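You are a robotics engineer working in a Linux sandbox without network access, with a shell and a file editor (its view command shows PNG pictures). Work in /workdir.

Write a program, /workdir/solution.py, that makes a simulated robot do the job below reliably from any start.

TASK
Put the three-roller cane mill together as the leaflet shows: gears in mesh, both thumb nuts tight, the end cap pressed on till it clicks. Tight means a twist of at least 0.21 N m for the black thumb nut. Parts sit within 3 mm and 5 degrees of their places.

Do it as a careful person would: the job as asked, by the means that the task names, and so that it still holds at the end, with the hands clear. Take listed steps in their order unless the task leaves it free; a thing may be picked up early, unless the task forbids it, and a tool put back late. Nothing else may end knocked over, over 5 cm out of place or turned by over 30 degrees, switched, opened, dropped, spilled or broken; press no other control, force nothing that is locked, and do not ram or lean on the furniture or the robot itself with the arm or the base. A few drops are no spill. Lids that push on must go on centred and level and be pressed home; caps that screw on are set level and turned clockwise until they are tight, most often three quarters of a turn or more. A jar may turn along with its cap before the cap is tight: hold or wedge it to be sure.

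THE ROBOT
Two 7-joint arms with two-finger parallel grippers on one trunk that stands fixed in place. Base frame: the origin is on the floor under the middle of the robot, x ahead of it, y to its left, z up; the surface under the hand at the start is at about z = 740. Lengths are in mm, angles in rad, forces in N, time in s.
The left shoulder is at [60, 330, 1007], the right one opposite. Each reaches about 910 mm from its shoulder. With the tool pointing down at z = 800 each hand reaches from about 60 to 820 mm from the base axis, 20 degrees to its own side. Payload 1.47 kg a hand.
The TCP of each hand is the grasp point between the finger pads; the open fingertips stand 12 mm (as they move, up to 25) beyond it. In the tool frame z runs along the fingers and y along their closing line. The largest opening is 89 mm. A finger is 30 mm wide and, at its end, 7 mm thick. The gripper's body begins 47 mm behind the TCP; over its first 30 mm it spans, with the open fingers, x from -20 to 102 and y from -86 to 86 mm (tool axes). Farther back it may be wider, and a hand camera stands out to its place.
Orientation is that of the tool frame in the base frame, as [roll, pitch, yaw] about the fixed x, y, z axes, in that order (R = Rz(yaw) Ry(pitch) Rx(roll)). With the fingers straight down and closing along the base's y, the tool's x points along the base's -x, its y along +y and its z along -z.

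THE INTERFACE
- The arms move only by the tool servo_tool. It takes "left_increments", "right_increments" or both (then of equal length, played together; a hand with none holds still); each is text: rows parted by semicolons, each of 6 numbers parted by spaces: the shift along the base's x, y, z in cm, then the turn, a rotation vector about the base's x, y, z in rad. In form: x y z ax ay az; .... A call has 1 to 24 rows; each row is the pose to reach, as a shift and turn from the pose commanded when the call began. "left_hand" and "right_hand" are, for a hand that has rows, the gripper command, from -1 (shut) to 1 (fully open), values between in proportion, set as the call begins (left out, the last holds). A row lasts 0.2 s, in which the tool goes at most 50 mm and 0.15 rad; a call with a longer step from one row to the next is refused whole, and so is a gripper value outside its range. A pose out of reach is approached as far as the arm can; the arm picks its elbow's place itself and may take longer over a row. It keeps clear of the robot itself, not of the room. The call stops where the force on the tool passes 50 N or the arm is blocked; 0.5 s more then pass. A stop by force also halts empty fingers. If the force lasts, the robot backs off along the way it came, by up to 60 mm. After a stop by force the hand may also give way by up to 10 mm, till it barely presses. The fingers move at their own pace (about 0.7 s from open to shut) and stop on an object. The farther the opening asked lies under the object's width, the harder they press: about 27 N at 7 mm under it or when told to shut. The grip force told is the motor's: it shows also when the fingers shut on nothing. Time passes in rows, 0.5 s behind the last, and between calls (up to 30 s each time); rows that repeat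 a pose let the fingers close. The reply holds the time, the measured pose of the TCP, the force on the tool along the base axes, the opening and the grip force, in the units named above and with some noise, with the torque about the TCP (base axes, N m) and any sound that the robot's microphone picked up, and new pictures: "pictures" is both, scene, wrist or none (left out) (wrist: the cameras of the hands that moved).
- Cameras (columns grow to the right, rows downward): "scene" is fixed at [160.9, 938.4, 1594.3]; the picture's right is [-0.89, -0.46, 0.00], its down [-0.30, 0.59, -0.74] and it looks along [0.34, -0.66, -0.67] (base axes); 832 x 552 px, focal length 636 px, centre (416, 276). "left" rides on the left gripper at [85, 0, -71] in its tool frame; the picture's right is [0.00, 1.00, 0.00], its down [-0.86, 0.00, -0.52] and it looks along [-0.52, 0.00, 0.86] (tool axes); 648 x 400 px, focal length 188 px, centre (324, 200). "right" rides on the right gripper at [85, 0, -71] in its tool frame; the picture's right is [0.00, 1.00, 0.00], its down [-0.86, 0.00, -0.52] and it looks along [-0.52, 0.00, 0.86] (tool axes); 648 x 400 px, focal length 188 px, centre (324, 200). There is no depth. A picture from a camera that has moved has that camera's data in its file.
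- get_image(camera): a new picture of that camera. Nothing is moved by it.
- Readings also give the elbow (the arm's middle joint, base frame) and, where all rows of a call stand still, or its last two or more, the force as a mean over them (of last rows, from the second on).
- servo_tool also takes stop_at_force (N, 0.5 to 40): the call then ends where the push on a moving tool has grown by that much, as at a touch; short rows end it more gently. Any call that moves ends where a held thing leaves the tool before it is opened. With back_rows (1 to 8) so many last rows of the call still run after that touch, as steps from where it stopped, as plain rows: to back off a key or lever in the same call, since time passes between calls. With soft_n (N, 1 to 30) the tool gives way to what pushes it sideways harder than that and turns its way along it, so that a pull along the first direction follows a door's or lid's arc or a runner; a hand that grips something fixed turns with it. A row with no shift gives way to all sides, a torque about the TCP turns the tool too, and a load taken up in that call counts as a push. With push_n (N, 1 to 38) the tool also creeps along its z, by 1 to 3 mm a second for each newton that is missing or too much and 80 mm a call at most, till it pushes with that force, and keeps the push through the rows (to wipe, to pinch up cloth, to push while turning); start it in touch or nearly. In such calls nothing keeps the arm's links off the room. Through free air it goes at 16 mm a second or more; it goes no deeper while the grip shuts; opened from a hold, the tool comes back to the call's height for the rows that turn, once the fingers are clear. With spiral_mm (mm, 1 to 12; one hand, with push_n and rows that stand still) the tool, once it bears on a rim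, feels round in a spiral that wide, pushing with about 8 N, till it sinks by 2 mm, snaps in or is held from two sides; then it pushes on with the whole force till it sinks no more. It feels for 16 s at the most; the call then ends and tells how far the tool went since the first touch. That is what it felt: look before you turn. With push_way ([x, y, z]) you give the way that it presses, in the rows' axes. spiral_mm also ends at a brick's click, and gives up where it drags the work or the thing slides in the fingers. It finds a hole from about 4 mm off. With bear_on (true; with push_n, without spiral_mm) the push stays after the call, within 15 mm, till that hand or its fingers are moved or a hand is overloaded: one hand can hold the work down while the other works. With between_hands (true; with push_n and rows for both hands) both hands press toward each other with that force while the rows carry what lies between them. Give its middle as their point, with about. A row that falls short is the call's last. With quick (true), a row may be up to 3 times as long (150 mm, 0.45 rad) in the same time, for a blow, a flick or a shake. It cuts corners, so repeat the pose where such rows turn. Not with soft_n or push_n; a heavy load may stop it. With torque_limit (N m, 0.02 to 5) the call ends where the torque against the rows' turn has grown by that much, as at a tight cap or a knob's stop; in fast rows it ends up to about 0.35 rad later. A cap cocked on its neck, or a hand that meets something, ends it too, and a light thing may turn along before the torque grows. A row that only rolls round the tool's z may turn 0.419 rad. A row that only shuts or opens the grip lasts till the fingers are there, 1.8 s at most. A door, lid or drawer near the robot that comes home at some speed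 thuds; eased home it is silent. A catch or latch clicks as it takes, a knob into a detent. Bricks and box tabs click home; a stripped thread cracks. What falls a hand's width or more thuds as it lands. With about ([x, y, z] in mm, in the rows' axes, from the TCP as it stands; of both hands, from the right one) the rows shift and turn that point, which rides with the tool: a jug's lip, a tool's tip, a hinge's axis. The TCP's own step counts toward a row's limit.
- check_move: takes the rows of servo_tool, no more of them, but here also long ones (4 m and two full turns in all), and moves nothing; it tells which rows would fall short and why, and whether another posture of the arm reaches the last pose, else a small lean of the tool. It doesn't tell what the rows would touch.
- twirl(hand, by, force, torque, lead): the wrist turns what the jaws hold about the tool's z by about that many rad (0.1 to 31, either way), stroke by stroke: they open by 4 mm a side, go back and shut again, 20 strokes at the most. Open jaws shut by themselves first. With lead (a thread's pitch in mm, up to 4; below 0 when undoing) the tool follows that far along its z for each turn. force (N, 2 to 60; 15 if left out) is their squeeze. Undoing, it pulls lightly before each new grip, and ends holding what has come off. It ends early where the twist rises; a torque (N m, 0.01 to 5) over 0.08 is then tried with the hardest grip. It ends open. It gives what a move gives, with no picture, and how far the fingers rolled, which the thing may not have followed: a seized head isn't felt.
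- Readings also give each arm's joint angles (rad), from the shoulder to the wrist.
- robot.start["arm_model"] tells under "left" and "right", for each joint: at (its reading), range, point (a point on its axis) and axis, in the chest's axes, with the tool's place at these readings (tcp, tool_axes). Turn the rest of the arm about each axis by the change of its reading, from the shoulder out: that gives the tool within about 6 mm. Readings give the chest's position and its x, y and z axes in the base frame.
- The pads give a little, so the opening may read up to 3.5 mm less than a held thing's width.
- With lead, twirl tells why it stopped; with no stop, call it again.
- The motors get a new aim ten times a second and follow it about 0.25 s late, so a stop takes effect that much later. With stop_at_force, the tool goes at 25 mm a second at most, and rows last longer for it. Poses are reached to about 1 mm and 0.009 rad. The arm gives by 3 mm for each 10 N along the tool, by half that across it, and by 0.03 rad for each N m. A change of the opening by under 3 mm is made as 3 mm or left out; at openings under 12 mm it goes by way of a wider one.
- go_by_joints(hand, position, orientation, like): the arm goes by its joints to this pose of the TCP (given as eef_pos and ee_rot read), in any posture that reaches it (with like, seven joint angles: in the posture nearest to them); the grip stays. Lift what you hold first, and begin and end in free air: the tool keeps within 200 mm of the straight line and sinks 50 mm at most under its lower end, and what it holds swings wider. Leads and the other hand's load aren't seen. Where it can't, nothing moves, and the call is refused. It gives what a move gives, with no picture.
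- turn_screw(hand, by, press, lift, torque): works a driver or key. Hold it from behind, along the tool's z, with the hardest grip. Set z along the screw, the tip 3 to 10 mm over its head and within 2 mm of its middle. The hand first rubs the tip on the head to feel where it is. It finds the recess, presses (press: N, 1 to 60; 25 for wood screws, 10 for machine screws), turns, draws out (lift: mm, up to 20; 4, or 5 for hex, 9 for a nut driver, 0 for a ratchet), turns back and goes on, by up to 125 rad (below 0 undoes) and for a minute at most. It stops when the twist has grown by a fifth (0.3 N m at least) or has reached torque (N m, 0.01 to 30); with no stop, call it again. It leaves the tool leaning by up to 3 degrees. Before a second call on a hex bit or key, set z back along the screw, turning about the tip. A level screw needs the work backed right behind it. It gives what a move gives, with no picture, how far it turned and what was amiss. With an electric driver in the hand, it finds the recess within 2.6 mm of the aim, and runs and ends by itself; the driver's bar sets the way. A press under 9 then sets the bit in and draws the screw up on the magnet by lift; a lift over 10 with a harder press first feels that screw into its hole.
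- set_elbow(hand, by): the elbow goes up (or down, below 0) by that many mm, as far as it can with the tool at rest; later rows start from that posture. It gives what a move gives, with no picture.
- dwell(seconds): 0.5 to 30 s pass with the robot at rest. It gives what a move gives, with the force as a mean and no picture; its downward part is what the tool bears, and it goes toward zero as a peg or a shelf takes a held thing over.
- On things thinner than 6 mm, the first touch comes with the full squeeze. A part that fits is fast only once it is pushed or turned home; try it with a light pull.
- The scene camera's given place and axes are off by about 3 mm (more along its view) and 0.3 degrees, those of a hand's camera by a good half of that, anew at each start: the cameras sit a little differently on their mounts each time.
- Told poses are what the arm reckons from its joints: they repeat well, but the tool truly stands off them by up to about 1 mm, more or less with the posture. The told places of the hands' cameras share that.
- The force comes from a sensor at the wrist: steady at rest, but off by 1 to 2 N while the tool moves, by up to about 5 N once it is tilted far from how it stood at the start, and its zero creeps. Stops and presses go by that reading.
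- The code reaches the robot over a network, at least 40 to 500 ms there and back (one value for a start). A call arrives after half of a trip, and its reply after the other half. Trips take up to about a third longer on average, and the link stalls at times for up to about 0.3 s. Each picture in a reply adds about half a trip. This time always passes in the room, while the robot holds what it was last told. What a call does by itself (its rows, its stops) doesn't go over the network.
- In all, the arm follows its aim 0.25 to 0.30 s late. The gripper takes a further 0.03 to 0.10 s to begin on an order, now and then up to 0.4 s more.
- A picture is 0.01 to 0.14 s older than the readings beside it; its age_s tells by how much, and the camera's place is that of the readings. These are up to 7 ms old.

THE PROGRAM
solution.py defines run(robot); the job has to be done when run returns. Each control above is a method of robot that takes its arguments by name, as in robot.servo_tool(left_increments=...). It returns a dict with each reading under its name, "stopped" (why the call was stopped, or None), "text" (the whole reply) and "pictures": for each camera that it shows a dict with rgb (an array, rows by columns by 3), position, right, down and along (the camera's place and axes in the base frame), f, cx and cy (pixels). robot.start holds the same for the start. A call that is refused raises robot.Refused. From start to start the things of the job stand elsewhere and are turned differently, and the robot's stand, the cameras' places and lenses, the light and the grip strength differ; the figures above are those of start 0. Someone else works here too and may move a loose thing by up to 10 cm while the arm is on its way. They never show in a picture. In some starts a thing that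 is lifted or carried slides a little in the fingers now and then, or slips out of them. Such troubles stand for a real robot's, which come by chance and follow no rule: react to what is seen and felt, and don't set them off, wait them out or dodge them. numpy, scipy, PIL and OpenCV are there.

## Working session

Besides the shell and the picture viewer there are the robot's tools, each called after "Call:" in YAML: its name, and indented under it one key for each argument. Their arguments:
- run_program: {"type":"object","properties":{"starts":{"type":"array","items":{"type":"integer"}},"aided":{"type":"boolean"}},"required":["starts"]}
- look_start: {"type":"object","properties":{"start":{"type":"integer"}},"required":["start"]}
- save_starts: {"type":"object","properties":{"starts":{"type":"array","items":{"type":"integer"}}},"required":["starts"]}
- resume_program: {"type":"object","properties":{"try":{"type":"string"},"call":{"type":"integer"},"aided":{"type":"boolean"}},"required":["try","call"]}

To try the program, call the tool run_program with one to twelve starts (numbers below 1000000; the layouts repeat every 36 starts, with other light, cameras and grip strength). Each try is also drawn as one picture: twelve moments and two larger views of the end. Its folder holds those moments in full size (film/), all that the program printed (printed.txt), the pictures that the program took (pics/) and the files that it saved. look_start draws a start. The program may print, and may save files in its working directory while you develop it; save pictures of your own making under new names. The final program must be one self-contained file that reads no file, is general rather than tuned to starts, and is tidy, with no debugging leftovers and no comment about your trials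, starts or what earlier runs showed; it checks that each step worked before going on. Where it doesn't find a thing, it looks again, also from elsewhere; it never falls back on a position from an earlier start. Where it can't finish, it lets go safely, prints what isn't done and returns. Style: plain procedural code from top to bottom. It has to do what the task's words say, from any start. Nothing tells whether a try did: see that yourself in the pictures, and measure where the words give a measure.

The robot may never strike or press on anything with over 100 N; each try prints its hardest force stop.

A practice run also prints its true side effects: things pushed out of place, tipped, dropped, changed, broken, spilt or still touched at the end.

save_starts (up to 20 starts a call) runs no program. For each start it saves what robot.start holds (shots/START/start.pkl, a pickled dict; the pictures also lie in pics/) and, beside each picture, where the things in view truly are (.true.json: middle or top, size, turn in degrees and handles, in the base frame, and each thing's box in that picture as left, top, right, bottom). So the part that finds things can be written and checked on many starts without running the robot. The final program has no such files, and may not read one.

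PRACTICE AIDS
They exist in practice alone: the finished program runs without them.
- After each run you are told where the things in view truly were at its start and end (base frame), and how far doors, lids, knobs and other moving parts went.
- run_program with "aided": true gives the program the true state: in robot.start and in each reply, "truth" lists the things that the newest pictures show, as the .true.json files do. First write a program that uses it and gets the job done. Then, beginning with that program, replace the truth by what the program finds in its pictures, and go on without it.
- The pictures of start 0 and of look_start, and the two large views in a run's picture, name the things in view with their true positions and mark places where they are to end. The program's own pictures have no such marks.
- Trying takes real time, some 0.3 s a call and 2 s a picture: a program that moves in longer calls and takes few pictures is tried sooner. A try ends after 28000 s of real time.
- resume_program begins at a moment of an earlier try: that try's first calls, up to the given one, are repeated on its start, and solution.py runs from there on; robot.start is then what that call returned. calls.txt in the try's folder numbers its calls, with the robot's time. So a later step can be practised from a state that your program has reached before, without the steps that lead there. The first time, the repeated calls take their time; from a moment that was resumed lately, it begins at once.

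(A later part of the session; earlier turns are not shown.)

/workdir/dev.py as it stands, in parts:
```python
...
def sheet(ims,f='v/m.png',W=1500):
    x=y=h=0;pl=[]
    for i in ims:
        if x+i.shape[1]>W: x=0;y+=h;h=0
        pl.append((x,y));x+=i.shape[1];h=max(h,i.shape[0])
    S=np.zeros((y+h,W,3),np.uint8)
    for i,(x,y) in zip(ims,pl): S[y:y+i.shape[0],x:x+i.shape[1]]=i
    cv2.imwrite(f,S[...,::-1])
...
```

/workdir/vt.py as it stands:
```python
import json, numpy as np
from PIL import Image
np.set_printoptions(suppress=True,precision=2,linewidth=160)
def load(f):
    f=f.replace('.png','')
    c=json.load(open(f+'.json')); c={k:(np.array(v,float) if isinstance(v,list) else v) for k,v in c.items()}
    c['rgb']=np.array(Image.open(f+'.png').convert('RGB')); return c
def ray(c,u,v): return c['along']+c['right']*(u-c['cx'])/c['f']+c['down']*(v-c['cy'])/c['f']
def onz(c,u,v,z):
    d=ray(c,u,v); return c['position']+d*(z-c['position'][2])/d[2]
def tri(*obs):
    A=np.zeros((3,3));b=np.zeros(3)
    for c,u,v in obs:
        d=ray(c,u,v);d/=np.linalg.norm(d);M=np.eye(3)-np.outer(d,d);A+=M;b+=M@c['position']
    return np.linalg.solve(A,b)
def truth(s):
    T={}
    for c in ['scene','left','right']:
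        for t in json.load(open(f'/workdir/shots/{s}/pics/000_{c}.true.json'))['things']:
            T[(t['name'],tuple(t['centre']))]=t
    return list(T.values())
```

Call:
run_program:
  starts: [110,111,112,113,114,115,116,117,118,119,120,121]

```text
start 110: the program ran to its end; ended at 1906 s after 622 calls; force stops 0; side effects: none; picture: runs/037_start110/film.png
truly, at the start (base frame, mm): red mill bed middle [599.0, 206.0, 798.0], turned -92.0 degrees; pale short roller middle [427.0, 458.0, 799.0], turned -106.0 degrees; brass bush middle [708.0, 654.0, 751.0], turned 127.0 degrees; yellow gear middle [723.0, 231.0, 746.0], turned -161.0 degrees; dark long roller middle [571.0, 470.0, 763.0], turned -89.0 degrees; brass bush middle [530.0, 437.0, 751.0], turned 63.0 degrees; yellow gear middle [747.0, 9.0, 746.0], turned 45.0 degrees; pale short roller middle [544.0, 515.0, 799.0], turned 116.0 degrees; brass bush middle [426.0, 380.0, 751.0], turned -92.0 degrees; yellow gear middle [799.0, -216.0, 746.0], turned -159.0 degrees; aluminium pillar middle [499.0, 244.0, 777.0], turned 57.0 degrees; aluminium pillar middle [390.0, 267.0, 777.0], turned -22.0 degrees; red bridge plate middle [403.0, 40.0, 747.0], turned -81.0 degrees; mill crank middle [496.0, 73.0, 767.0], turned 75.0 degrees; black thumb nut middle [694.0, 133.0, 747.0], turned 79.0 degrees; black thumb nut middle [715.0, -91.0, 747.0], turned -104.0 degrees
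truly, at the end (base frame, mm): red mill bed middle [599.0, 206.0, 798.0], turned -92.0 degrees; pale short roller middle [597.0, 158.0, 815.0], turned -166.0 degrees; yellow gear middle [600.0, 254.0, 863.0], turned -78.0 degrees; dark long roller middle [599.0, 205.0, 827.0], turned 89.0 degrees; brass bush middle [598.0, 158.0, 846.0], turned 43.0 degrees; yellow gear middle [598.0, 158.0, 863.0], turned 14.0 degrees; pale short roller middle [600.0, 254.0, 815.0], turned 103.0 degrees; yellow gear middle [599.0, 205.0, 863.0], turned -1.0 degrees; aluminium pillar middle [594.0, 87.0, 797.0], turned 55.0 degrees; red bridge plate middle [599.0, 206.0, 841.0], turned -92.0 degrees; mill crank middle [598.0, 146.0, 897.0], turned -91.0 degrees; black thumb nut middle [595.0, 88.0, 855.0], turned 126.0 degrees; black thumb nut middle [602.0, 324.0, 855.0], turned -164.0 degrees; green end cap middle [599.0, 205.0, 897.0], turned -122.0 degrees; wooden roller holder middle [695.0, 494.0, 749.0], turned -90.0 degrees
Trying again: the left arm fell short
Trying again: the nut slipped out of the fingers
Trying again: the nut lies otherwise than it seemed
Trying again: the nut lies otherwise than it seemed
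Trying again: the gear slipped out of the fingers
The mill is together.

start 111: the program ran to its end; ended at 1921 s after 618 calls; force stops 0; side effects: none; picture: runs/037_start111/film.png
truly, at the start (base frame, mm): red mill bed middle [532.0, 103.0, 798.0], turned -89.0 degrees; pale short roller middle [520.0, 308.0, 799.0], turned 11.0 degrees; brass bush middle [378.0, 458.0, 751.0], turned 116.0 degrees; yellow gear middle [662.0, 69.0, 746.0], turned -54.0 degrees; dark long roller middle [478.0, 380.0, 810.0], turned -175.0 degrees; brass bush middle [524.0, 486.0, 751.0], turned -116.0 degrees; yellow gear middle [555.0, -115.0, 746.0], turned 41.0 degrees; pale short roller middle [748.0, 527.0, 799.0], turned -80.0 degrees; brass bush middle [684.0, 331.0, 751.0], turned 84.0 degrees; yellow gear middle [685.0, -333.0, 746.0], turned -110.0 degrees; aluminium pillar middle [682.0, 275.0, 777.0], turned 108.0 degrees; aluminium pillar middle [651.0, 216.0, 777.0], turned 158.0 degrees; red bridge plate middle [413.0, 115.0, 747.0], turned -88.0 degrees; mill crank middle [417.0, -73.0, 767.0], turned 175.0 degrees; black thumb nut middle [326.0, 109.0, 747.0], turned -175.0 degrees; black thumb nut middle [537.0, -192.0, 747.0], turned 49.0 degrees
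truly, at the end (base frame, mm): red mill bed middle [532.0, 103.0, 798.0], turned -89.0 degrees; pale short roller middle [533.0, 55.0, 816.0], turned 15.0 degrees; brass bush middle [532.0, 103.0, 846.0], turned 56.0 degrees; yellow gear middle [533.0, 55.0, 863.0], turned -74.0 degrees; dark long roller middle [532.0, 103.0, 827.0], turned -1.0 degrees; brass bush middle [533.0, 55.0, 846.0], turned -159.0 degrees; yellow gear middle [531.0, 151.0, 863.0], turned 17.0 degrees; pale short roller middle [530.0, 151.0, 815.0], turned -75.0 degrees; brass bush middle [531.0, 151.0, 846.0], turned 118.0 degrees; yellow gear middle [532.0, 103.0, 863.0], turned 0.0 degrees; aluminium pillar middle [534.0, -15.0, 797.0], turned 79.0 degrees; aluminium pillar middle [530.0, 220.0, 797.0], turned 145.0 degrees; red bridge plate middle [532.0, 103.0, 841.0], turned -89.0 degrees; mill crank middle [530.0, 44.0, 897.0], turned -91.0 degrees; black thumb nut middle [534.0, -15.0, 855.0], turned -95.0 degrees; black thumb nut middle [530.0, 221.0, 855.0], turned 101.0 degrees
Trying again: the dark roller slipped out of the fingers
Trying again: the crank slipped out of the fingers
Trying again: the cap slipped out of the fingers
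Trying again: the left arm was stopped on its way
Trying again: the left arm was stopped on its way
Trying again: the left arm was stopped on its way
Trying again: the left arm was stopped on its way
Trying again: the cap lies otherwise than it seemed
The mill is together.

start 112: the program ran to its end; ended at 1588 s after 490 calls; force stops 0; side effects: none; picture: runs/037_start112/film.png
truly, at the start (base frame, mm): red mill bed middle [593.0, 194.0, 798.0], turned -89.0 degrees; pale short roller middle [819.0, 504.0, 799.0], turned 136.0 degrees; brass bush middle [485.0, 232.0, 751.0], turned -23.0 degrees; yellow gear middle [729.0, 203.0, 746.0], turned 11.0 degrees; dark long roller middle [486.0, 387.0, 810.0], turned -137.0 degrees; brass bush middle [485.0, 621.0, 751.0], turned 99.0 degrees; yellow gear middle [710.0, 65.0, 746.0], turned -53.0 degrees; pale short roller middle [520.0, 485.0, 763.0], turned 93.0 degrees; brass bush middle [462.0, 160.0, 751.0], turned 3.0 degrees; yellow gear middle [809.0, -157.0, 746.0], turned 98.0 degrees; aluminium pillar middle [850.0, 414.0, 777.0], turned -112.0 degrees; aluminium pillar middle [622.0, 618.0, 777.0], turned 64.0 degrees; red bridge plate middle [369.0, 315.0, 747.0], turned -89.0 degrees; mill crank middle [416.0, 52.0, 767.0], turned 45.0 degrees; black thumb nut middle [582.0, 7.0, 747.0], turned 69.0 degrees; black thumb nut middle [725.0, -96.0, 747.0], turned -105.0 degrees
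truly, at the end (base frame, mm): red mill bed middle [593.0, 194.0, 798.0], turned -89.0 degrees; pale short roller middle [594.0, 146.0, 816.0], turned -164.0 degrees; yellow gear middle [593.0, 242.0, 863.0], turned -74.0 degrees; dark long roller middle [594.0, 193.0, 827.0], turned 180.0 degrees; yellow gear middle [595.0, 146.0, 863.0], turned -73.0 degrees; pale short roller middle [593.0, 242.0, 816.0], turned -163.0 degrees; yellow gear middle [594.0, 193.0, 863.0], turned 180.0 degrees; aluminium pillar middle [592.0, 311.0, 797.0], turned 177.0 degrees; aluminium pillar middle [595.0, 76.0, 797.0], turned 3.0 degrees; red bridge plate middle [594.0, 193.0, 841.0], turned -89.0 degrees; mill crank middle [594.0, 133.0, 897.0], turned -90.0 degrees; black thumb nut middle [595.0, 76.0, 855.0], turned 135.0 degrees; black thumb nut middle [592.0, 312.0, 855.0], turned 16.0 degrees; green end cap middle [594.0, 192.0, 897.0], turned 104.0 degrees; wooden roller holder middle [622.0, 465.0, 749.0], turned -91.0 degrees
The mill is together.

start 113: the program ran to its end; ended at 1541 s after 480 calls; force stops 0; side effects: none; picture: runs/037_start113/film.png
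truly, at the start (base frame, mm): red mill bed middle [577.0, 124.0, 798.0], turned -80.0 degrees; pale short roller middle [569.0, 475.0, 799.0], turned 171.0 degrees; brass bush middle [731.0, 94.0, 751.0], turned 91.0 degrees; yellow gear middle [705.0, -89.0, 746.0], turned 2.0 degrees; dark long roller middle [857.0, 433.0, 810.0], turned -178.0 degrees; brass bush middle [469.0, 299.0, 751.0], turned 96.0 degrees; yellow gear middle [809.0, -203.0, 746.0], turned 72.0 degrees; pale short roller middle [420.0, 498.0, 799.0], turned 42.0 degrees; brass bush middle [783.0, 601.0, 751.0], turned 38.0 degrees; yellow gear middle [654.0, -266.0, 746.0], turned 79.0 degrees; aluminium pillar middle [747.0, 362.0, 777.0], turned -61.0 degrees; aluminium pillar middle [720.0, 245.0, 777.0], turned 32.0 degrees; red bridge plate middle [442.0, 131.0, 747.0], turned 86.0 degrees; mill crank middle [503.0, -159.0, 771.0], turned -56.0 degrees; black thumb nut middle [605.0, -124.0, 747.0], turned -43.0 degrees; black thumb nut middle [725.0, 162.0, 747.0], turned -104.0 degrees
truly, at the end (base frame, mm): red mill bed middle [577.0, 123.0, 798.0], turned -80.0 degrees; pale short roller middle [569.0, 170.0, 815.0], turned 115.0 degrees; brass bush middle [586.0, 76.0, 846.0], turned 85.0 degrees; yellow gear middle [586.0, 76.0, 863.0], turned 25.0 degrees; dark long roller middle [577.0, 122.0, 827.0], turned -170.0 degrees; yellow gear middle [570.0, 170.0, 863.0], turned 115.0 degrees; pale short roller middle [585.0, 76.0, 816.0], turned 25.0 degrees; brass bush middle [569.0, 170.0, 846.0], turned -47.0 degrees; yellow gear middle [578.0, 122.0, 863.0], turned -171.0 degrees; aluminium pillar middle [598.0, 7.0, 797.0], turned -81.0 degrees; aluminium pillar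 middle [557.0, 239.0, 797.0], turned 12.0 degrees; red bridge plate middle [578.0, 123.0, 841.0], turned 100.0 degrees; mill crank middle [588.0, 63.0, 897.0], turned -80.0 degrees; black thumb nut middle [557.0, 240.0, 855.0], turned 71.0 degrees; black thumb nut middle [598.0, 7.0, 855.0], turned -76.0 degrees; green end cap middle [578.0, 121.0, 897.0], turned -145.0 degrees
Trying again: the gear slipped out of the fingers
Trying again: the gear slipped out of the fingers
The mill is together.

start 114: the program ran to its end; ended at 1514 s after 465 calls; force stops 0; side effects: none; picture: runs/037_start114/film.png
truly, at the start (base frame, mm): red mill bed middle [540.0, 250.0, 798.0], turned -90.0 degrees; pale short roller middle [486.0, 627.0, 799.0], turned 29.0 degrees; brass bush middle [429.0, 398.0, 751.0], turned 77.0 degrees; yellow gear middle [697.0, 91.0, 746.0], turned -12.0 degrees; dark long roller middle [717.0, 510.0, 810.0], turned -160.0 degrees; brass bush middle [636.0, 318.0, 751.0], turned 115.0 degrees; yellow gear middle [512.0, -201.0, 746.0], turned -81.0 degrees; pale short roller middle [507.0, 562.0, 763.0], turned -89.0 degrees; brass bush middle [673.0, 415.0, 751.0], turned 88.0 degrees; yellow gear middle [698.0, -181.0, 746.0], turned -110.0 degrees; aluminium pillar middle [506.0, 440.0, 777.0], turned 84.0 degrees; aluminium pillar middle [416.0, 497.0, 777.0], turned 17.0 degrees; red bridge plate middle [396.0, 220.0, 747.0], turned -65.0 degrees; mill crank middle [418.0, -53.0, 771.0], turned -101.0 degrees; black thumb nut middle [683.0, -57.0, 747.0], turned 59.0 degrees; black thumb nut middle [486.0, -44.0, 747.0], turned -109.0 degrees
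truly, at the end (base frame, mm): red mill bed middle [540.0, 250.0, 798.0], turned -90.0 degrees; pale short roller middle [540.0, 202.0, 816.0], turned 15.0 degrees; yellow gear middle [540.0, 298.0, 863.0], turned -75.0 degrees; dark long roller middle [540.0, 250.0, 827.0], turned -179.0 degrees; yellow gear middle [541.0, 202.0, 863.0], turned -75.0 degrees; pale short roller middle [540.0, 298.0, 815.0], turned 15.0 degrees; brass bush middle [541.0, 202.0, 846.0], turned 56.0 degrees; yellow gear middle [541.0, 250.0, 863.0], turned 0.0 degrees; aluminium pillar middle [540.0, 132.0, 797.0], turned 45.0 degrees; aluminium pillar middle [540.0, 368.0, 797.0], turned -13.0 degrees; red bridge plate middle [540.0, 250.0, 841.0], turned -90.0 degrees; mill crank middle [541.0, 191.0, 897.0], turned -89.0 degrees; black thumb nut middle [540.0, 368.0, 855.0], turned -171.0 degrees; black thumb nut middle [540.0, 132.0, 855.0], turned -32.0 degrees; green end cap middle [541.0, 249.0, 897.0], turned -25.0 degrees; wooden roller holder middle [610.0, 550.0, 749.0], turned -90.0 degrees
Trying again: the bush slipped out of the fingers
The mill is together.

start 115: the program ran to its end; ended at 1466 s after 435 calls; force stops 0; side effects: none; picture: runs/037_start115/film.png
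truly, at the start (base frame, mm): red mill bed middle [531.0, 297.0, 798.0], turned -96.0 degrees; pale short roller middle [496.0, 523.0, 799.0], turned -11.0 degrees; brass bush middle [397.0, 631.0, 751.0], turned 0.0 degrees; yellow gear middle [695.0, 67.0, 746.0], turned 44.0 degrees; dark long roller middle [574.0, 805.0, 810.0], turned 98.0 degrees; brass bush middle [517.0, 652.0, 751.0], turned -100.0 degrees; yellow gear middle [548.0, 17.0, 746.0], turned 49.0 degrees; pale short roller middle [693.0, 302.0, 799.0], turned 72.0 degrees; brass bush middle [678.0, 505.0, 751.0], turned -68.0 degrees; yellow gear middle [675.0, 181.0, 746.0], turned 90.0 degrees; aluminium pillar middle [321.0, 371.0, 777.0], turned 90.0 degrees; aluminium pillar middle [379.0, 575.0, 777.0], turned 168.0 degrees; red bridge plate middle [379.0, 292.0, 747.0], turned -92.0 degrees; mill crank middle [413.0, 60.0, 767.0], turned -14.0 degrees; black thumb nut middle [649.0, 419.0, 747.0], turned -157.0 degrees; black thumb nut middle [587.0, -107.0, 747.0], turned -103.0 degrees
truly, at the end (base frame, mm): red mill bed middle [531.0, 297.0, 798.0], turned -95.0 degrees; pale short roller middle [526.0, 249.0, 815.0], turned -80.0 degrees; yellow gear middle [531.0, 296.0, 863.0], turned 85.0 degrees; dark long roller middle [531.0, 296.0, 827.0], turned 84.0 degrees; brass bush middle [526.0, 249.0, 846.0], turned -152.0 degrees; yellow gear middle [536.0, 345.0, 863.0], turned -171.0 degrees; pale short roller middle [536.0, 345.0, 815.0], turned 99.0 degrees; yellow gear middle [526.0, 249.0, 863.0], turned 10.0 degrees; aluminium pillar middle [519.0, 180.0, 797.0], turned 117.0 degrees; red bridge plate middle [530.0, 297.0, 841.0], turned -96.0 degrees; mill crank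 middle [525.0, 237.0, 897.0], turned -96.0 degrees; black thumb nut middle [542.0, 414.0, 855.0], turned -105.0 degrees; black thumb nut middle [519.0, 179.0, 855.0], turned -44.0 degrees; green end cap middle [531.0, 295.0, 897.0], turned -54.0 degrees; wooden roller holder middle [610.0, 600.0, 749.0], turned -90.0 degrees
Trying again: the nut is not where it was
The mill is together.

start 116: the program ran to its end; ended at 1350 s after 423 calls; force stops 0; side effects: none; picture: runs/037_start116/film.png
truly, at the start (base frame, mm): red mill bed middle [537.0, 124.0, 798.0], turned -86.0 degrees; pale short roller middle [439.0, 458.0, 799.0], turned 59.0 degrees; brass bush middle [359.0, 450.0, 751.0], turned -73.0 degrees; yellow gear middle [532.0, -118.0, 746.0], turned 111.0 degrees; dark long roller middle [689.0, 366.0, 810.0], turned -77.0 degrees; brass bush middle [513.0, 634.0, 751.0], turned -8.0 degrees; yellow gear middle [511.0, -221.0, 746.0], turned -70.0 degrees; pale short roller middle [445.0, 547.0, 799.0], turned 50.0 degrees; brass bush middle [520.0, 390.0, 751.0], turned -112.0 degrees; yellow gear middle [616.0, -238.0, 746.0], turned -62.0 degrees; aluminium pillar middle [411.0, 387.0, 777.0], turned 146.0 degrees; aluminium pillar middle [719.0, 457.0, 777.0], turned -71.0 degrees; red bridge plate middle [409.0, 122.0, 747.0], turned -87.0 degrees; mill crank middle [329.0, -13.0, 767.0], turned -71.0 degrees; black thumb nut middle [694.0, 87.0, 747.0], turned -150.0 degrees; black thumb nut middle [719.0, -50.0, 747.0], turned 33.0 degrees
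truly, at the end (base frame, mm): red mill bed middle [537.0, 124.0, 798.0], turned -86.0 degrees; pale short roller middle [541.0, 76.0, 815.0], turned 17.0 degrees; brass bush middle [534.0, 171.0, 846.0], turned -101.0 degrees; yellow gear middle [534.0, 171.0, 863.0], turned 109.0 degrees; dark long roller middle [537.0, 124.0, 827.0], turned -87.0 degrees; yellow gear middle [541.0, 76.0, 863.0], turned -71.0 degrees; pale short roller middle [534.0, 171.0, 815.0], turned 19.0 degrees; yellow gear middle [538.0, 124.0, 863.0], turned 4.0 degrees; aluminium pillar middle [528.0, 241.0, 797.0], turned 119.0 degrees; aluminium pillar middle [546.0, 6.0, 797.0], turned -111.0 degrees; red bridge plate middle [537.0, 124.0, 841.0], turned -85.0 degrees; mill crank middle [541.0, 65.0, 897.0], turned -87.0 degrees; black thumb nut middle [546.0, 6.0, 855.0], turned -99.0 degrees; black thumb nut middle [528.0, 241.0, 855.0], turned 100.0 degrees; green end cap middle [538.0, 124.0, 897.0], turned -134.0 degrees; wooden roller holder middle [610.0, 450.0, 749.0], turned -90.0 degrees
The mill is together.

start 117: the program ran to its end; ended at 1428 s after 462 calls; force stops 0; side effects: none; picture: runs/037_start117/film.png
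truly, at the start (base frame, mm): red mill bed middle [583.0, 158.0, 798.0], turned -94.0 degrees; pale short roller middle [537.0, 536.0, 799.0], turned 169.0 degrees; brass bush middle [703.0, 255.0, 751.0], turned 74.0 degrees; yellow gear middle [493.0, -49.0, 746.0], turned -17.0 degrees; dark long roller middle [592.0, 440.0, 766.0], turned -71.0 degrees; brass bush middle [540.0, 425.0, 751.0], turned 6.0 degrees; yellow gear middle [398.0, -80.0, 746.0], turned -152.0 degrees; pale short roller middle [408.0, 437.0, 799.0], turned -21.0 degrees; brass bush middle [496.0, 661.0, 751.0], turned 91.0 degrees; yellow gear middle [723.0, -95.0, 746.0], turned 81.0 degrees; aluminium pillar middle [724.0, 325.0, 777.0], turned -151.0 degrees; aluminium pillar middle [483.0, 361.0, 777.0], turned 86.0 degrees; red bridge plate middle [466.0, 197.0, 747.0], turned -87.0 degrees; mill crank middle [724.0, 122.0, 767.0], turned 63.0 degrees; black thumb nut middle [819.0, -130.0, 747.0], turned 155.0 degrees; black thumb nut middle [446.0, 22.0, 747.0], turned 5.0 degrees
truly, at the end (base frame, mm): red mill bed middle [583.0, 158.0, 798.0], turned -94.0 degrees; pale short roller middle [586.0, 205.0, 815.0], turned 102.0 degrees; brass bush middle [583.0, 157.0, 846.0], turned 71.0 degrees; yellow gear middle [579.0, 109.0, 863.0], turned 11.0 degrees; dark long roller middle [583.0, 157.0, 827.0], turned -93.0 degrees; brass bush middle [586.0, 205.0, 846.0], turned -12.0 degrees; yellow gear middle [586.0, 205.0, 863.0], turned -169.0 degrees; pale short roller middle [579.0, 109.0, 815.0], turned -79.0 degrees; brass bush middle [579.0, 109.0, 846.0], turned 41.0 degrees; yellow gear middle [583.0, 156.0, 863.0], turned -5.0 degrees; aluminium pillar middle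 [590.0, 275.0, 797.0], turned -154.0 degrees; aluminium pillar middle [575.0, 40.0, 797.0], turned 51.0 degrees; red bridge plate middle [582.0, 157.0, 841.0], turned -94.0 degrees; mill crank middle [580.0, 97.0, 897.0], turned -93.0 degrees; black thumb nut middle [590.0, 275.0, 855.0], turned -86.0 degrees; black thumb nut middle [575.0, 40.0, 855.0], turned 93.0 degrees
The mill is together.

start 118: the program ran to its end; ended at 1692 s after 519 calls; force stops 0; side effects: none; picture: runs/037_start118/film.png
truly, at the start (base frame, mm): red mill bed middle [640.0, 256.0, 798.0], turned -107.0 degrees; pale short roller middle [566.0, 711.0, 799.0], turned 136.0 degrees; brass bush middle [661.0, 719.0, 751.0], turned 17.0 degrees; yellow gear middle [658.0, -201.0, 746.0], turned 123.0 degrees; dark long roller middle [769.0, 556.0, 763.0], turned -85.0 degrees; brass bush middle [373.0, 622.0, 751.0], turned -65.0 degrees; yellow gear middle [584.0, -60.0, 746.0], turned -162.0 degrees; pale short roller middle [535.0, 567.0, 763.0], turned -89.0 degrees; brass bush middle [529.0, 625.0, 751.0], turned 16.0 degrees; yellow gear middle [673.0, -89.0, 746.0], turned 31.0 degrees; aluminium pillar middle [403.0, 556.0, 777.0], turned -49.0 degrees; aluminium pillar middle [490.0, 719.0, 777.0], turned 56.0 degrees; red bridge plate middle [436.0, 345.0, 747.0], turned 55.0 degrees; mill crank middle [432.0, -57.0, 771.0], turned -89.0 degrees; black thumb nut middle [367.0, -4.0, 747.0], turned 104.0 degrees; black thumb nut middle [640.0, 61.0, 747.0], turned -110.0 degrees
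truly, at the end (base frame, mm): red mill bed middle [640.0, 257.0, 798.0], turned -107.0 degrees; pale short roller middle [627.0, 210.0, 815.0], turned 88.0 degrees; yellow gear middle [641.0, 257.0, 863.0], turned -106.0 degrees; dark long roller middle [641.0, 257.0, 827.0], turned 74.0 degrees; yellow gear middle [655.0, 303.0, 863.0], turned -91.0 degrees; pale short roller middle [655.0, 303.0, 816.0], turned -91.0 degrees; yellow gear middle [627.0, 211.0, 863.0], turned -1.0 degrees; aluminium pillar middle [675.0, 369.0, 797.0], turned -81.0 degrees; aluminium pillar middle [607.0, 143.0, 797.0], turned 9.0 degrees; red bridge plate middle [640.0, 257.0, 841.0], turned 73.0 degrees; mill crank middle [625.0, 200.0, 897.0], turned -106.0 degrees; black thumb nut middle [606.0, 143.0, 855.0], turned -150.0 degrees; black thumb nut middle [674.0, 370.0, 855.0], turned -26.0 degrees; green end cap middle [641.0, 256.0, 897.0], turned 23.0 degrees; wooden roller holder middle [646.0, 547.0, 749.0], turned -89.0 degrees
The mill is together.

start 119: the program ran to its end; ended at 2032 s after 588 calls; force stops 0; side effects: none; picture: runs/037_start119/film.png
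truly, at the start (base frame, mm): red mill bed middle [507.0, 126.0, 798.0], turned -90.0 degrees; pale short roller middle [494.0, 547.0, 799.0], turned -177.0 degrees; brass bush middle [757.0, 336.0, 751.0], turned 132.0 degrees; yellow gear middle [635.0, -44.0, 746.0], turned -157.0 degrees; dark long roller middle [469.0, 476.0, 810.0], turned 142.0 degrees; brass bush middle [748.0, 468.0, 751.0], turned 94.0 degrees; yellow gear middle [538.0, -201.0, 746.0], turned -66.0 degrees; pale short roller middle [645.0, 633.0, 763.0], turned 177.0 degrees; brass bush middle [729.0, 403.0, 751.0], turned 29.0 degrees; yellow gear middle [366.0, -71.0, 746.0], turned 120.0 degrees; aluminium pillar middle [548.0, 357.0, 777.0], turned 129.0 degrees; aluminium pillar middle [712.0, 265.0, 777.0], turned 11.0 degrees; red bridge plate middle [415.0, 150.0, 747.0], turned -90.0 degrees; mill crank middle [344.0, 76.0, 767.0], turned -85.0 degrees; black thumb nut middle [626.0, 267.0, 747.0], turned -124.0 degrees; black thumb nut middle [818.0, -229.0, 747.0], turned 78.0 degrees
truly, at the end (base frame, mm): red mill bed middle [507.0, 126.0, 798.0], turned -90.0 degrees; pale short roller middle [507.0, 78.0, 815.0], turned -165.0 degrees; yellow gear middle [507.0, 77.0, 863.0], turned -165.0 degrees; dark long roller middle [507.0, 125.0, 827.0], turned 91.0 degrees; yellow gear middle [507.0, 125.0, 863.0], turned -90.0 degrees; pale short roller middle [507.0, 173.0, 816.0], turned 105.0 degrees; yellow gear middle [508.0, 173.0, 863.0], turned 105.0 degrees; aluminium pillar middle [507.0, 8.0, 797.0], turned 84.0 degrees; aluminium pillar middle [507.0, 244.0, 797.0], turned 0.0 degrees; red bridge plate middle [507.0, 126.0, 841.0], turned -90.0 degrees;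 mill crank middle [508.0, 66.0, 897.0], turned -89.0 degrees; black thumb nut middle [507.0, 8.0, 855.0], turned -136.0 degrees; black thumb nut middle [507.0, 244.0, 855.0], turned -158.0 degrees; green end cap middle [507.0, 125.0, 897.0], turned -137.0 degrees; wooden roller holder middle [610.0, 449.0, 749.0], turned -90.0 degrees
Trying again: the fingers met something beside the pale roller
Trying again: the fingers met something beside the pale roller
Trying again: the fingers met something beside the pale roller
Trying again: the fingers met something beside the pale roller
Trying again: the pillar is not where it was
Trying again: the gear slipped out of the fingers
The mill is together.

start 120: the program ran to its end; ended at 1582 s after 487 calls; force stops 0; side effects: none; picture: runs/037_start120/film.png
truly, at the start (base frame, mm): red mill bed middle [618.0, 141.0, 798.0], turned -89.0 degrees; pale short roller middle [691.0, 630.0, 799.0], turned 44.0 degrees; brass bush middle [641.0, 332.0, 751.0], turned 8.0 degrees; yellow gear middle [749.0, 234.0, 746.0], turned 31.0 degrees; dark long roller middle [849.0, 501.0, 810.0], turned 147.0 degrees; brass bush middle [477.0, 379.0, 751.0], turned 165.0 degrees; yellow gear middle [510.0, -85.0, 746.0], turned 118.0 degrees; pale short roller middle [803.0, 408.0, 799.0], turned 140.0 degrees; brass bush middle [475.0, 317.0, 751.0], turned -31.0 degrees; yellow gear middle [646.0, -116.0, 746.0], turned 14.0 degrees; aluminium pillar middle [559.0, 497.0, 777.0], turned -1.0 degrees; aluminium pillar middle [474.0, 508.0, 777.0], turned 32.0 degrees; red bridge plate middle [489.0, 142.0, 747.0], turned -76.0 degrees; mill crank middle [743.0, -7.0, 767.0], turned 73.0 degrees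; black thumb nut middle [812.0, 83.0, 747.0], turned -175.0 degrees; black thumb nut middle [674.0, -46.0, 747.0], turned -176.0 degrees
truly, at the end (base frame, mm): red mill bed middle [618.0, 141.0, 798.0], turned -89.0 degrees; pale short roller middle [619.0, 93.0, 815.0], turned -74.0 degrees; yellow gear middle [618.0, 189.0, 863.0], turned 105.0 degrees; dark long roller middle [618.0, 141.0, 827.0], turned 93.0 degrees; yellow gear middle [619.0, 93.0, 863.0], turned -165.0 degrees; pale short roller middle [618.0, 189.0, 815.0], turned 105.0 degrees; yellow gear middle [618.0, 141.0, 863.0], turned 3.0 degrees; aluminium pillar middle [620.0, 23.0, 797.0], turned -45.0 degrees; aluminium pillar middle [616.0, 259.0, 797.0], turned 3.0 degrees; red bridge plate middle [618.0, 141.0, 841.0], turned -89.0 degrees; mill crank middle [621.0, 82.0, 897.0], turned -87.0 degrees; black thumb nut middle [616.0, 259.0, 855.0], turned -152.0 degrees; black thumb nut middle [620.0, 23.0, 855.0], turned -113.0 degrees; green end cap middle [618.0, 140.0, 897.0], turned 135.0 degrees; wooden roller holder middle [710.0, 450.0, 749.0], turned -90.0 degrees
Trying again: the bush is not where it was
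The mill is together.

start 121: the program ran to its end; ended at 1319 s after 407 calls; force stops 0; side effects: none; picture: runs/037_start121/film.png
truly, at the start (base frame, mm): red mill bed middle [527.0, 230.0, 798.0], turned -92.0 degrees; pale short roller middle [474.0, 544.0, 799.0], turned 6.0 degrees; brass bush middle [703.0, 181.0, 751.0], turned 137.0 degrees; yellow gear middle [543.0, -83.0, 746.0], turned 70.0 degrees; dark long roller middle [700.0, 350.0, 810.0], turned 127.0 degrees; brass bush middle [413.0, 563.0, 751.0], turned -91.0 degrees; yellow gear middle [628.0, -43.0, 746.0], turned 79.0 degrees; pale short roller middle [394.0, 455.0, 799.0], turned 74.0 degrees; brass bush middle [477.0, 431.0, 751.0], turned 133.0 degrees; yellow gear middle [570.0, -172.0, 746.0], turned -123.0 degrees; aluminium pillar middle [547.0, 507.0, 777.0], turned -128.0 degrees; aluminium pillar middle [335.0, 360.0, 777.0], turned 141.0 degrees; red bridge plate middle [393.0, 157.0, 747.0], turned 91.0 degrees; mill crank middle [455.0, -24.0, 771.0], turned -92.0 degrees; black thumb nut middle [659.0, 262.0, 747.0], turned -122.0 degrees; black thumb nut middle [346.0, -155.0, 747.0], turned 114.0 degrees
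truly, at the end (base frame, mm): red mill bed middle [527.0, 230.0, 798.0], turned -92.0 degrees; pale short roller middle [529.0, 278.0, 815.0], turned 12.0 degrees; yellow gear middle [529.0, 278.0, 863.0], turned -168.0 degrees; dark long roller middle [527.0, 229.0, 827.0], turned 89.0 degrees; brass bush middle [526.0, 182.0, 846.0], turned -154.0 degrees; yellow gear middle [525.0, 181.0, 863.0], turned 13.0 degrees; pale short roller middle [526.0, 182.0, 816.0], turned 14.0 degrees; yellow gear middle [527.0, 229.0, 863.0], turned 179.0 degrees; aluminium pillar middle [523.0, 112.0, 797.0], turned -175.0 degrees; aluminium pillar middle [531.0, 348.0, 797.0], turned 139.0 degrees; red bridge plate middle [527.0, 230.0, 841.0], turned 88.0 degrees; mill crank middle [526.0, 170.0, 897.0], turned -91.0 degrees; black thumb nut middle [523.0, 112.0, 855.0], turned -63.0 degrees; black thumb nut middle [530.0, 348.0, 855.0], turned -140.0 degrees; green end cap middle [527.0, 229.0, 897.0], turned -30.0 degrees; wooden roller holder middle [610.0, 500.0, 749.0], turned -90.0 degrees
Trying again: the bush slipped out of the fingers
The mill is together.
```

```bash
cd /workdir; cat > /tmp/a.py <<'E'
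from dev import *
ims=[]
for s in range(110,122):
    d=f'runs/037_start{s}/pics/'
    fs=sorted([f for f in glob.glob(d+'*.png') if 'scene' not in f],key=lambda p:int(p.split('/')[-1].split('_')[0]))
    f=fs[-1]
    im=cv2.imread(f)[...,::-1].copy()
    im=(255*(im/255)**.75).astype(np.uint8)
    im=im[0:300,124:499]
    cv2.putText(im,f'{s} '+f.split('/')[-1],(5,18),0,.6,(255,255,0),2); ims.append(im)
sheet(ims,W=1500)
ims=[]
for s in range(110,122):
    f=sorted(glob.glob(f'runs/037_start{s}/film/11_*.png'))[0]
    im=cv2.imread(f)[...,::-1].copy()
    im=(255*(im/255)**.8).astype(np.uint8)
    im=cv2.resize(im[20:400,60:500],None,fx=.85,fy=.85,interpolation=cv2.INTER_AREA)
    cv2.putText(im,f'{s} '+f.split('/')[-1],(5,18),0,.6,(255,255,0),2); ims.append(im)
sheet(ims,f='v/m2.png',W=1500)
E
./py /tmp/a.py; for s in $(seq 110 121); do echo -n "$s:$(grep -c twirl runs/037_start$s/calls.txt) "; done; echo; grep -n -i "click" solution.py | head; sed -n '/^def twirl_tight/,/^def wind_tight/p' solution.py
```

```text
110:6 111:6 112:6 113:6 114:6 115:6 116:6 117:6 118:6 119:6 120:6 121:6 
1833:    """Presses the cap onto its pin till it has clicked on, which shows by a pull."""
1844:    raise RuntimeError('the cap does not click on')
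def twirl_tight(hand):
    """Turns a started nut with the wrist till the twist has risen. Returns whether it did."""
    push(hand, 2)
    for _ in range(6):
        stopped = act('twirl', hand=hand, by=25, force=15, torque=TIGHT, lead=1.1)['stopped']
        if stopped and 'torque asked' in stopped:
            return True
    return False


def wind_tight(hand, nut, width):
```

View /workdir/v/m.png

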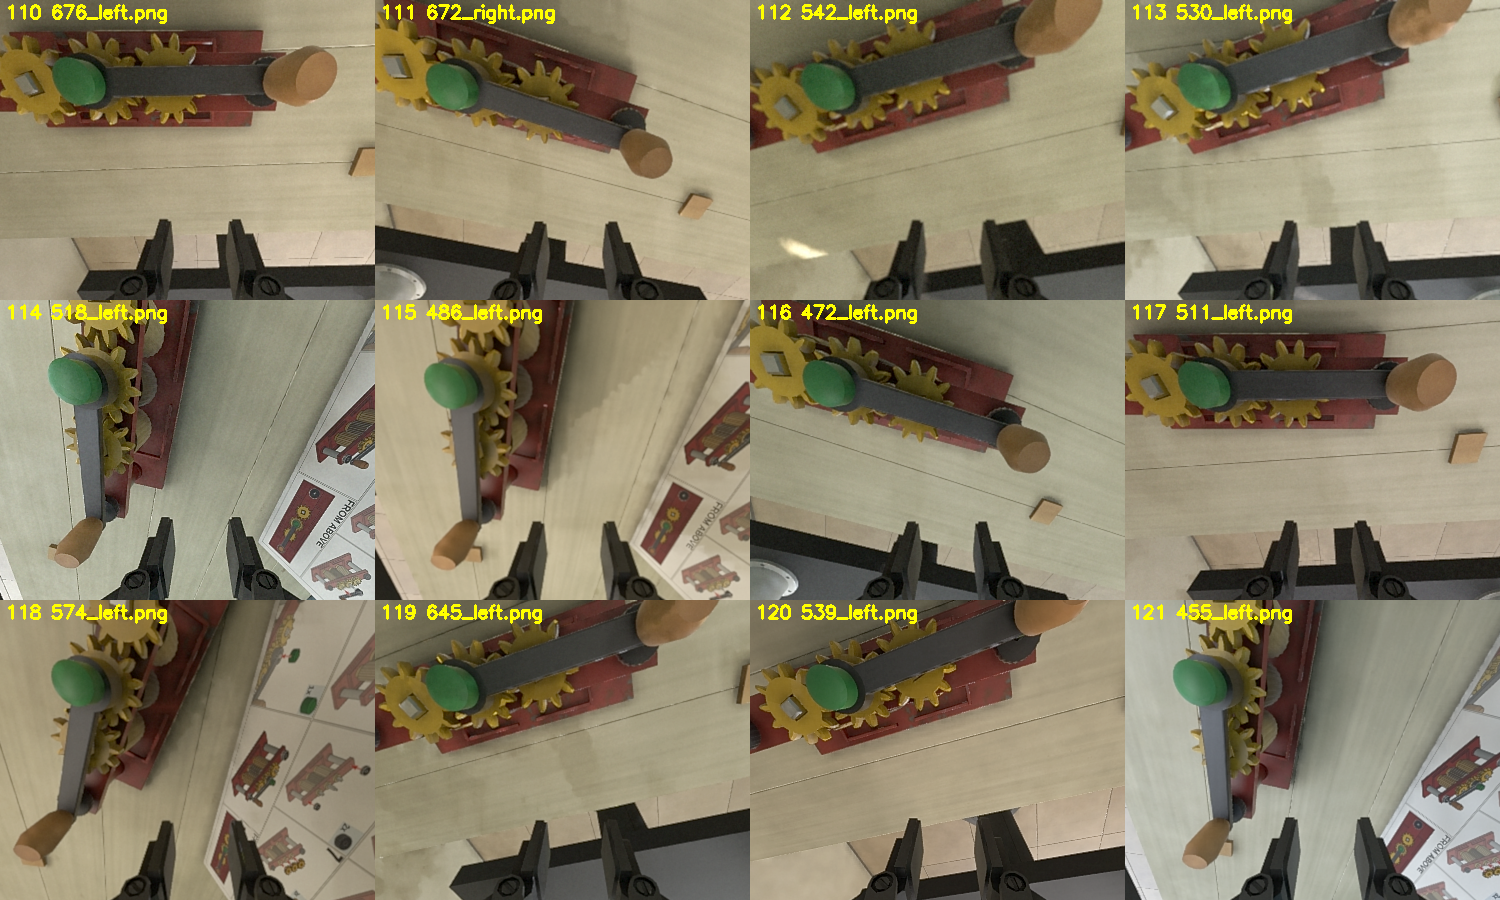

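View /workdir/v/m2.png

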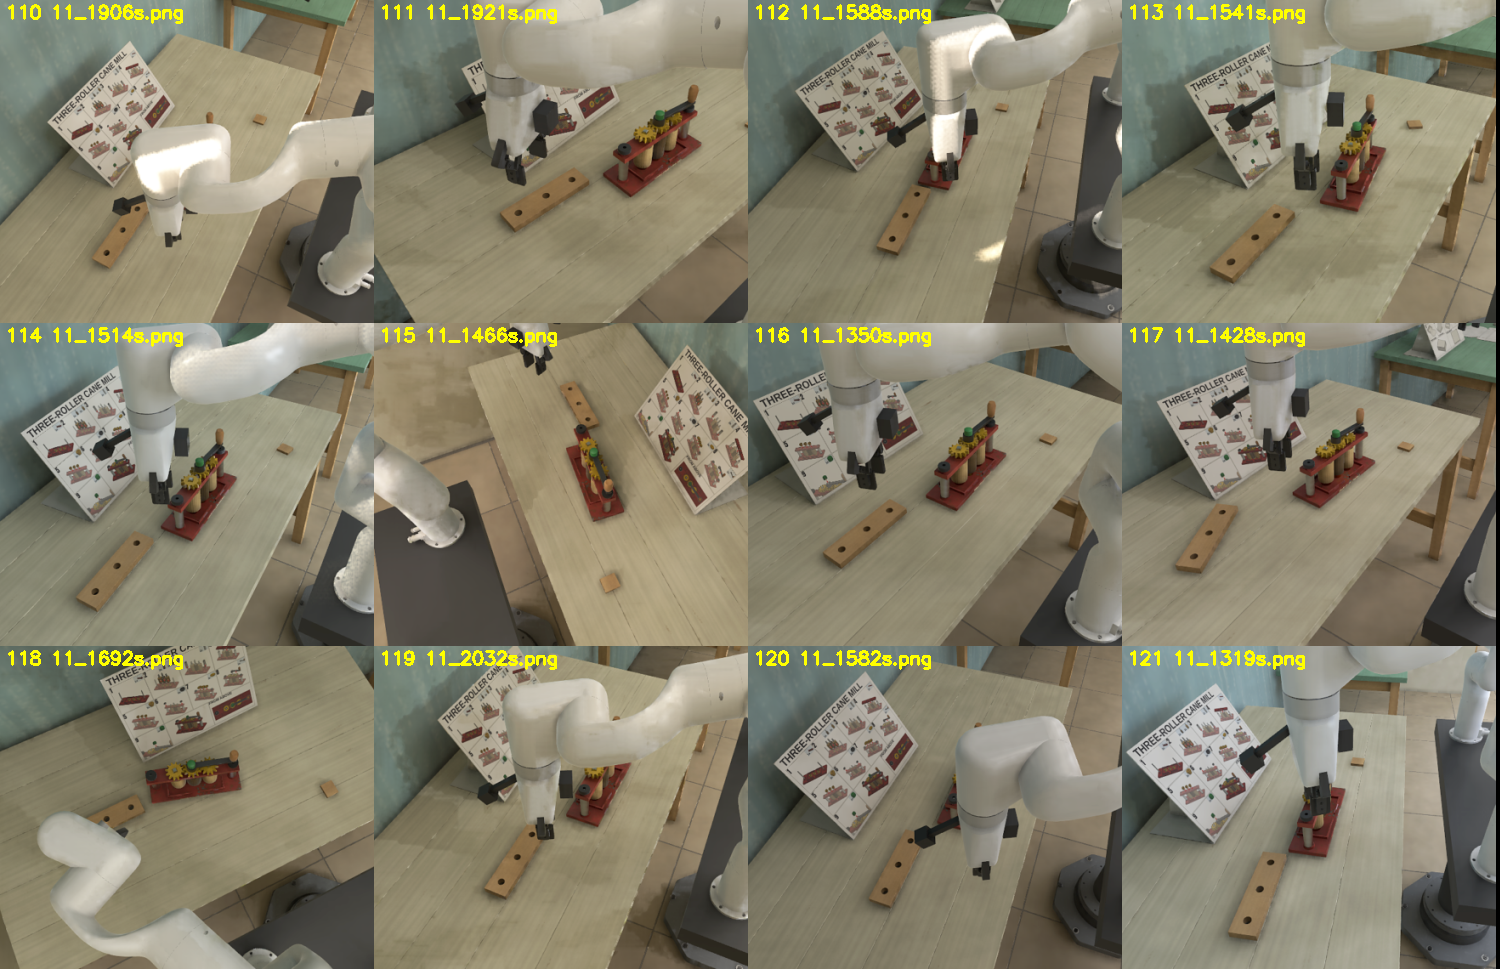

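```bash
cd /workdir; cat > /tmp/a.py <<'E'
from dev import *
num=lambda p:int(p.split('/')[-1].split('_')[0])
ims=[]
def add(f,tag):
    im=cv2.imread(f)[...,::-1].copy()
    im=(255*(im/255)**.7).astype(np.uint8)
    im=cv2.resize(im,None,fx=.46,fy=.46,interpolation=cv2.INTER_AREA)
    cv2.putText(im,tag+' '+f.split('/')[-1][:-4],(5,15),0,.5,(255,255,0),1); ims.append(im)
for s,lo,hi in ((111,540,660),(119,20,200)):
    fs=sorted([f for f in glob.glob(f'runs/037_start{s}/pics/*.png') if 'scene' not in f],key=num)
    sel=[f for f in fs if lo<=num(f)<=hi and json.load(open(f[:-4]+'.json'))['position'][2]<1100]
    print(s,[(num(f),np.round(json.load(open(f[:-4]+'.json'))['position']).astype(int).tolist()) for f in sel][:16])
    for f in (sel[:15] if s==111 else sel[::3][:10]): add(f,str(s))
sheet(ims,W=1500)
E
./py /tmp/a.py
```

```text
111 [(541, [473, -204, 874]), (543, [494, -276, 874]), (547, [472, -202, 910]), (565, [473, -203, 910]), (583, [555, -182, 876]), (588, [559, -169, 876]), (593, [486, -185, 912]), (596, [524, -208, 898]), (599, [523, -208, 871]), (603, [350, -31, 843]), (611, [430, -111, 933]), (615, [426, -105, 901]), (617, [501, -149, 863]), (632, [426, -104, 901]), (634, [489, -169, 876]), (637, [494, -170, 839])]
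119 [(24, [469, 477, 1020]), (28, [491, 393, 965]), (32, [491, 393, 916]), (37, [507, 127, 971]), (40, [463, 50, 953]), (46, [462, 50, 979]), (48, [447, 160, 1016]), (51, [495, 549, 1000]), (53, [493, 462, 965]), (57, [494, 461, 913]), (62, [508, 78, 1032]), (66, [462, -6, 952]), (72, [464, 1, 978]), (74, [447, 113, 995]), (79, [647, 631, 926]), (82, [649, 709, 894])]
```

View /workdir/v/m.png

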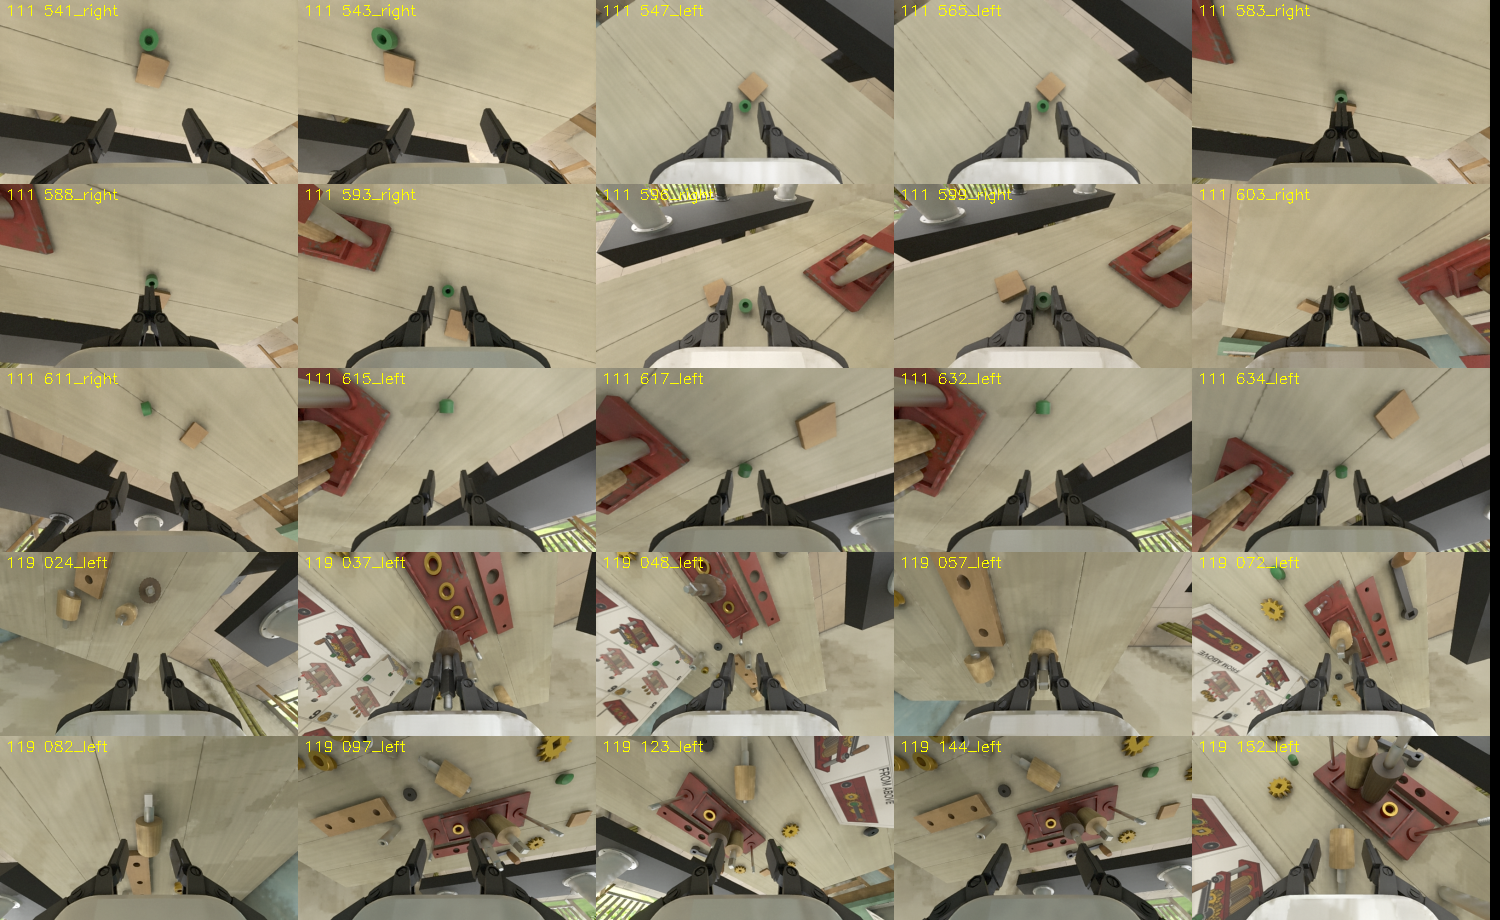

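```bash
cd /workdir; cat > /tmp/a.py <<'E'
from dev import *
num=lambda p:int(p.split('/')[-1].split('_')[0])
ims=[]
def add(f,tag):
    im=cv2.imread(f)[...,::-1].copy()
    im=(255*(im/255)**.7).astype(np.uint8)
    im=cv2.resize(im,None,fx=.46,fy=.46,interpolation=cv2.INTER_AREA)
    cv2.putText(im,tag+' '+f.split('/')[-1][:-4],(5,15),0,.5,(255,255,0),1); ims.append(im)
s=119
fs=sorted([f for f in glob.glob(f'runs/037_start{s}/pics/*.png') if 'scene' not in f],key=num)
sel=[f for f in fs if 82<=num(f)<=260 and json.load(open(f[:-4]+'.json'))['position'][2]<1100]
print([(num(f),np.round(json.load(open(f[:-4]+'.json'))['position']).astype(int).tolist()) for f in sel][:25])
for f in sel[:25]: add(f,str(s))
sheet(ims,W=1500)
E
./py /tmp/a.py
```

```text
[(82, [649, 709, 894]), (85, [650, 712, 840]), (90, [695, 225, 866]), (97, [639, 170, 973]), (101, [640, 170, 943]), (103, [632, 162, 933]), (123, [640, 168, 985]), (125, [714, 245, 840]), (142, [650, 231, 934]), (144, [628, 160, 994]), (146, [608, 88, 978]), (150, [640, 171, 953]), (152, [631, 159, 927]), (170, [640, 168, 985]), (173, [714, 244, 836]), (190, [673, 87, 905]), (195, [628, 158, 942]), (197, [625, 150, 932]), (201, [622, 150, 884]), (205, [640, 55, 810]), (212, [639, 170, 980]), (215, [640, 174, 999]), (217, [723, 150, 964]), (220, [724, 152, 916]), (224, [506, 174, 971])]
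```

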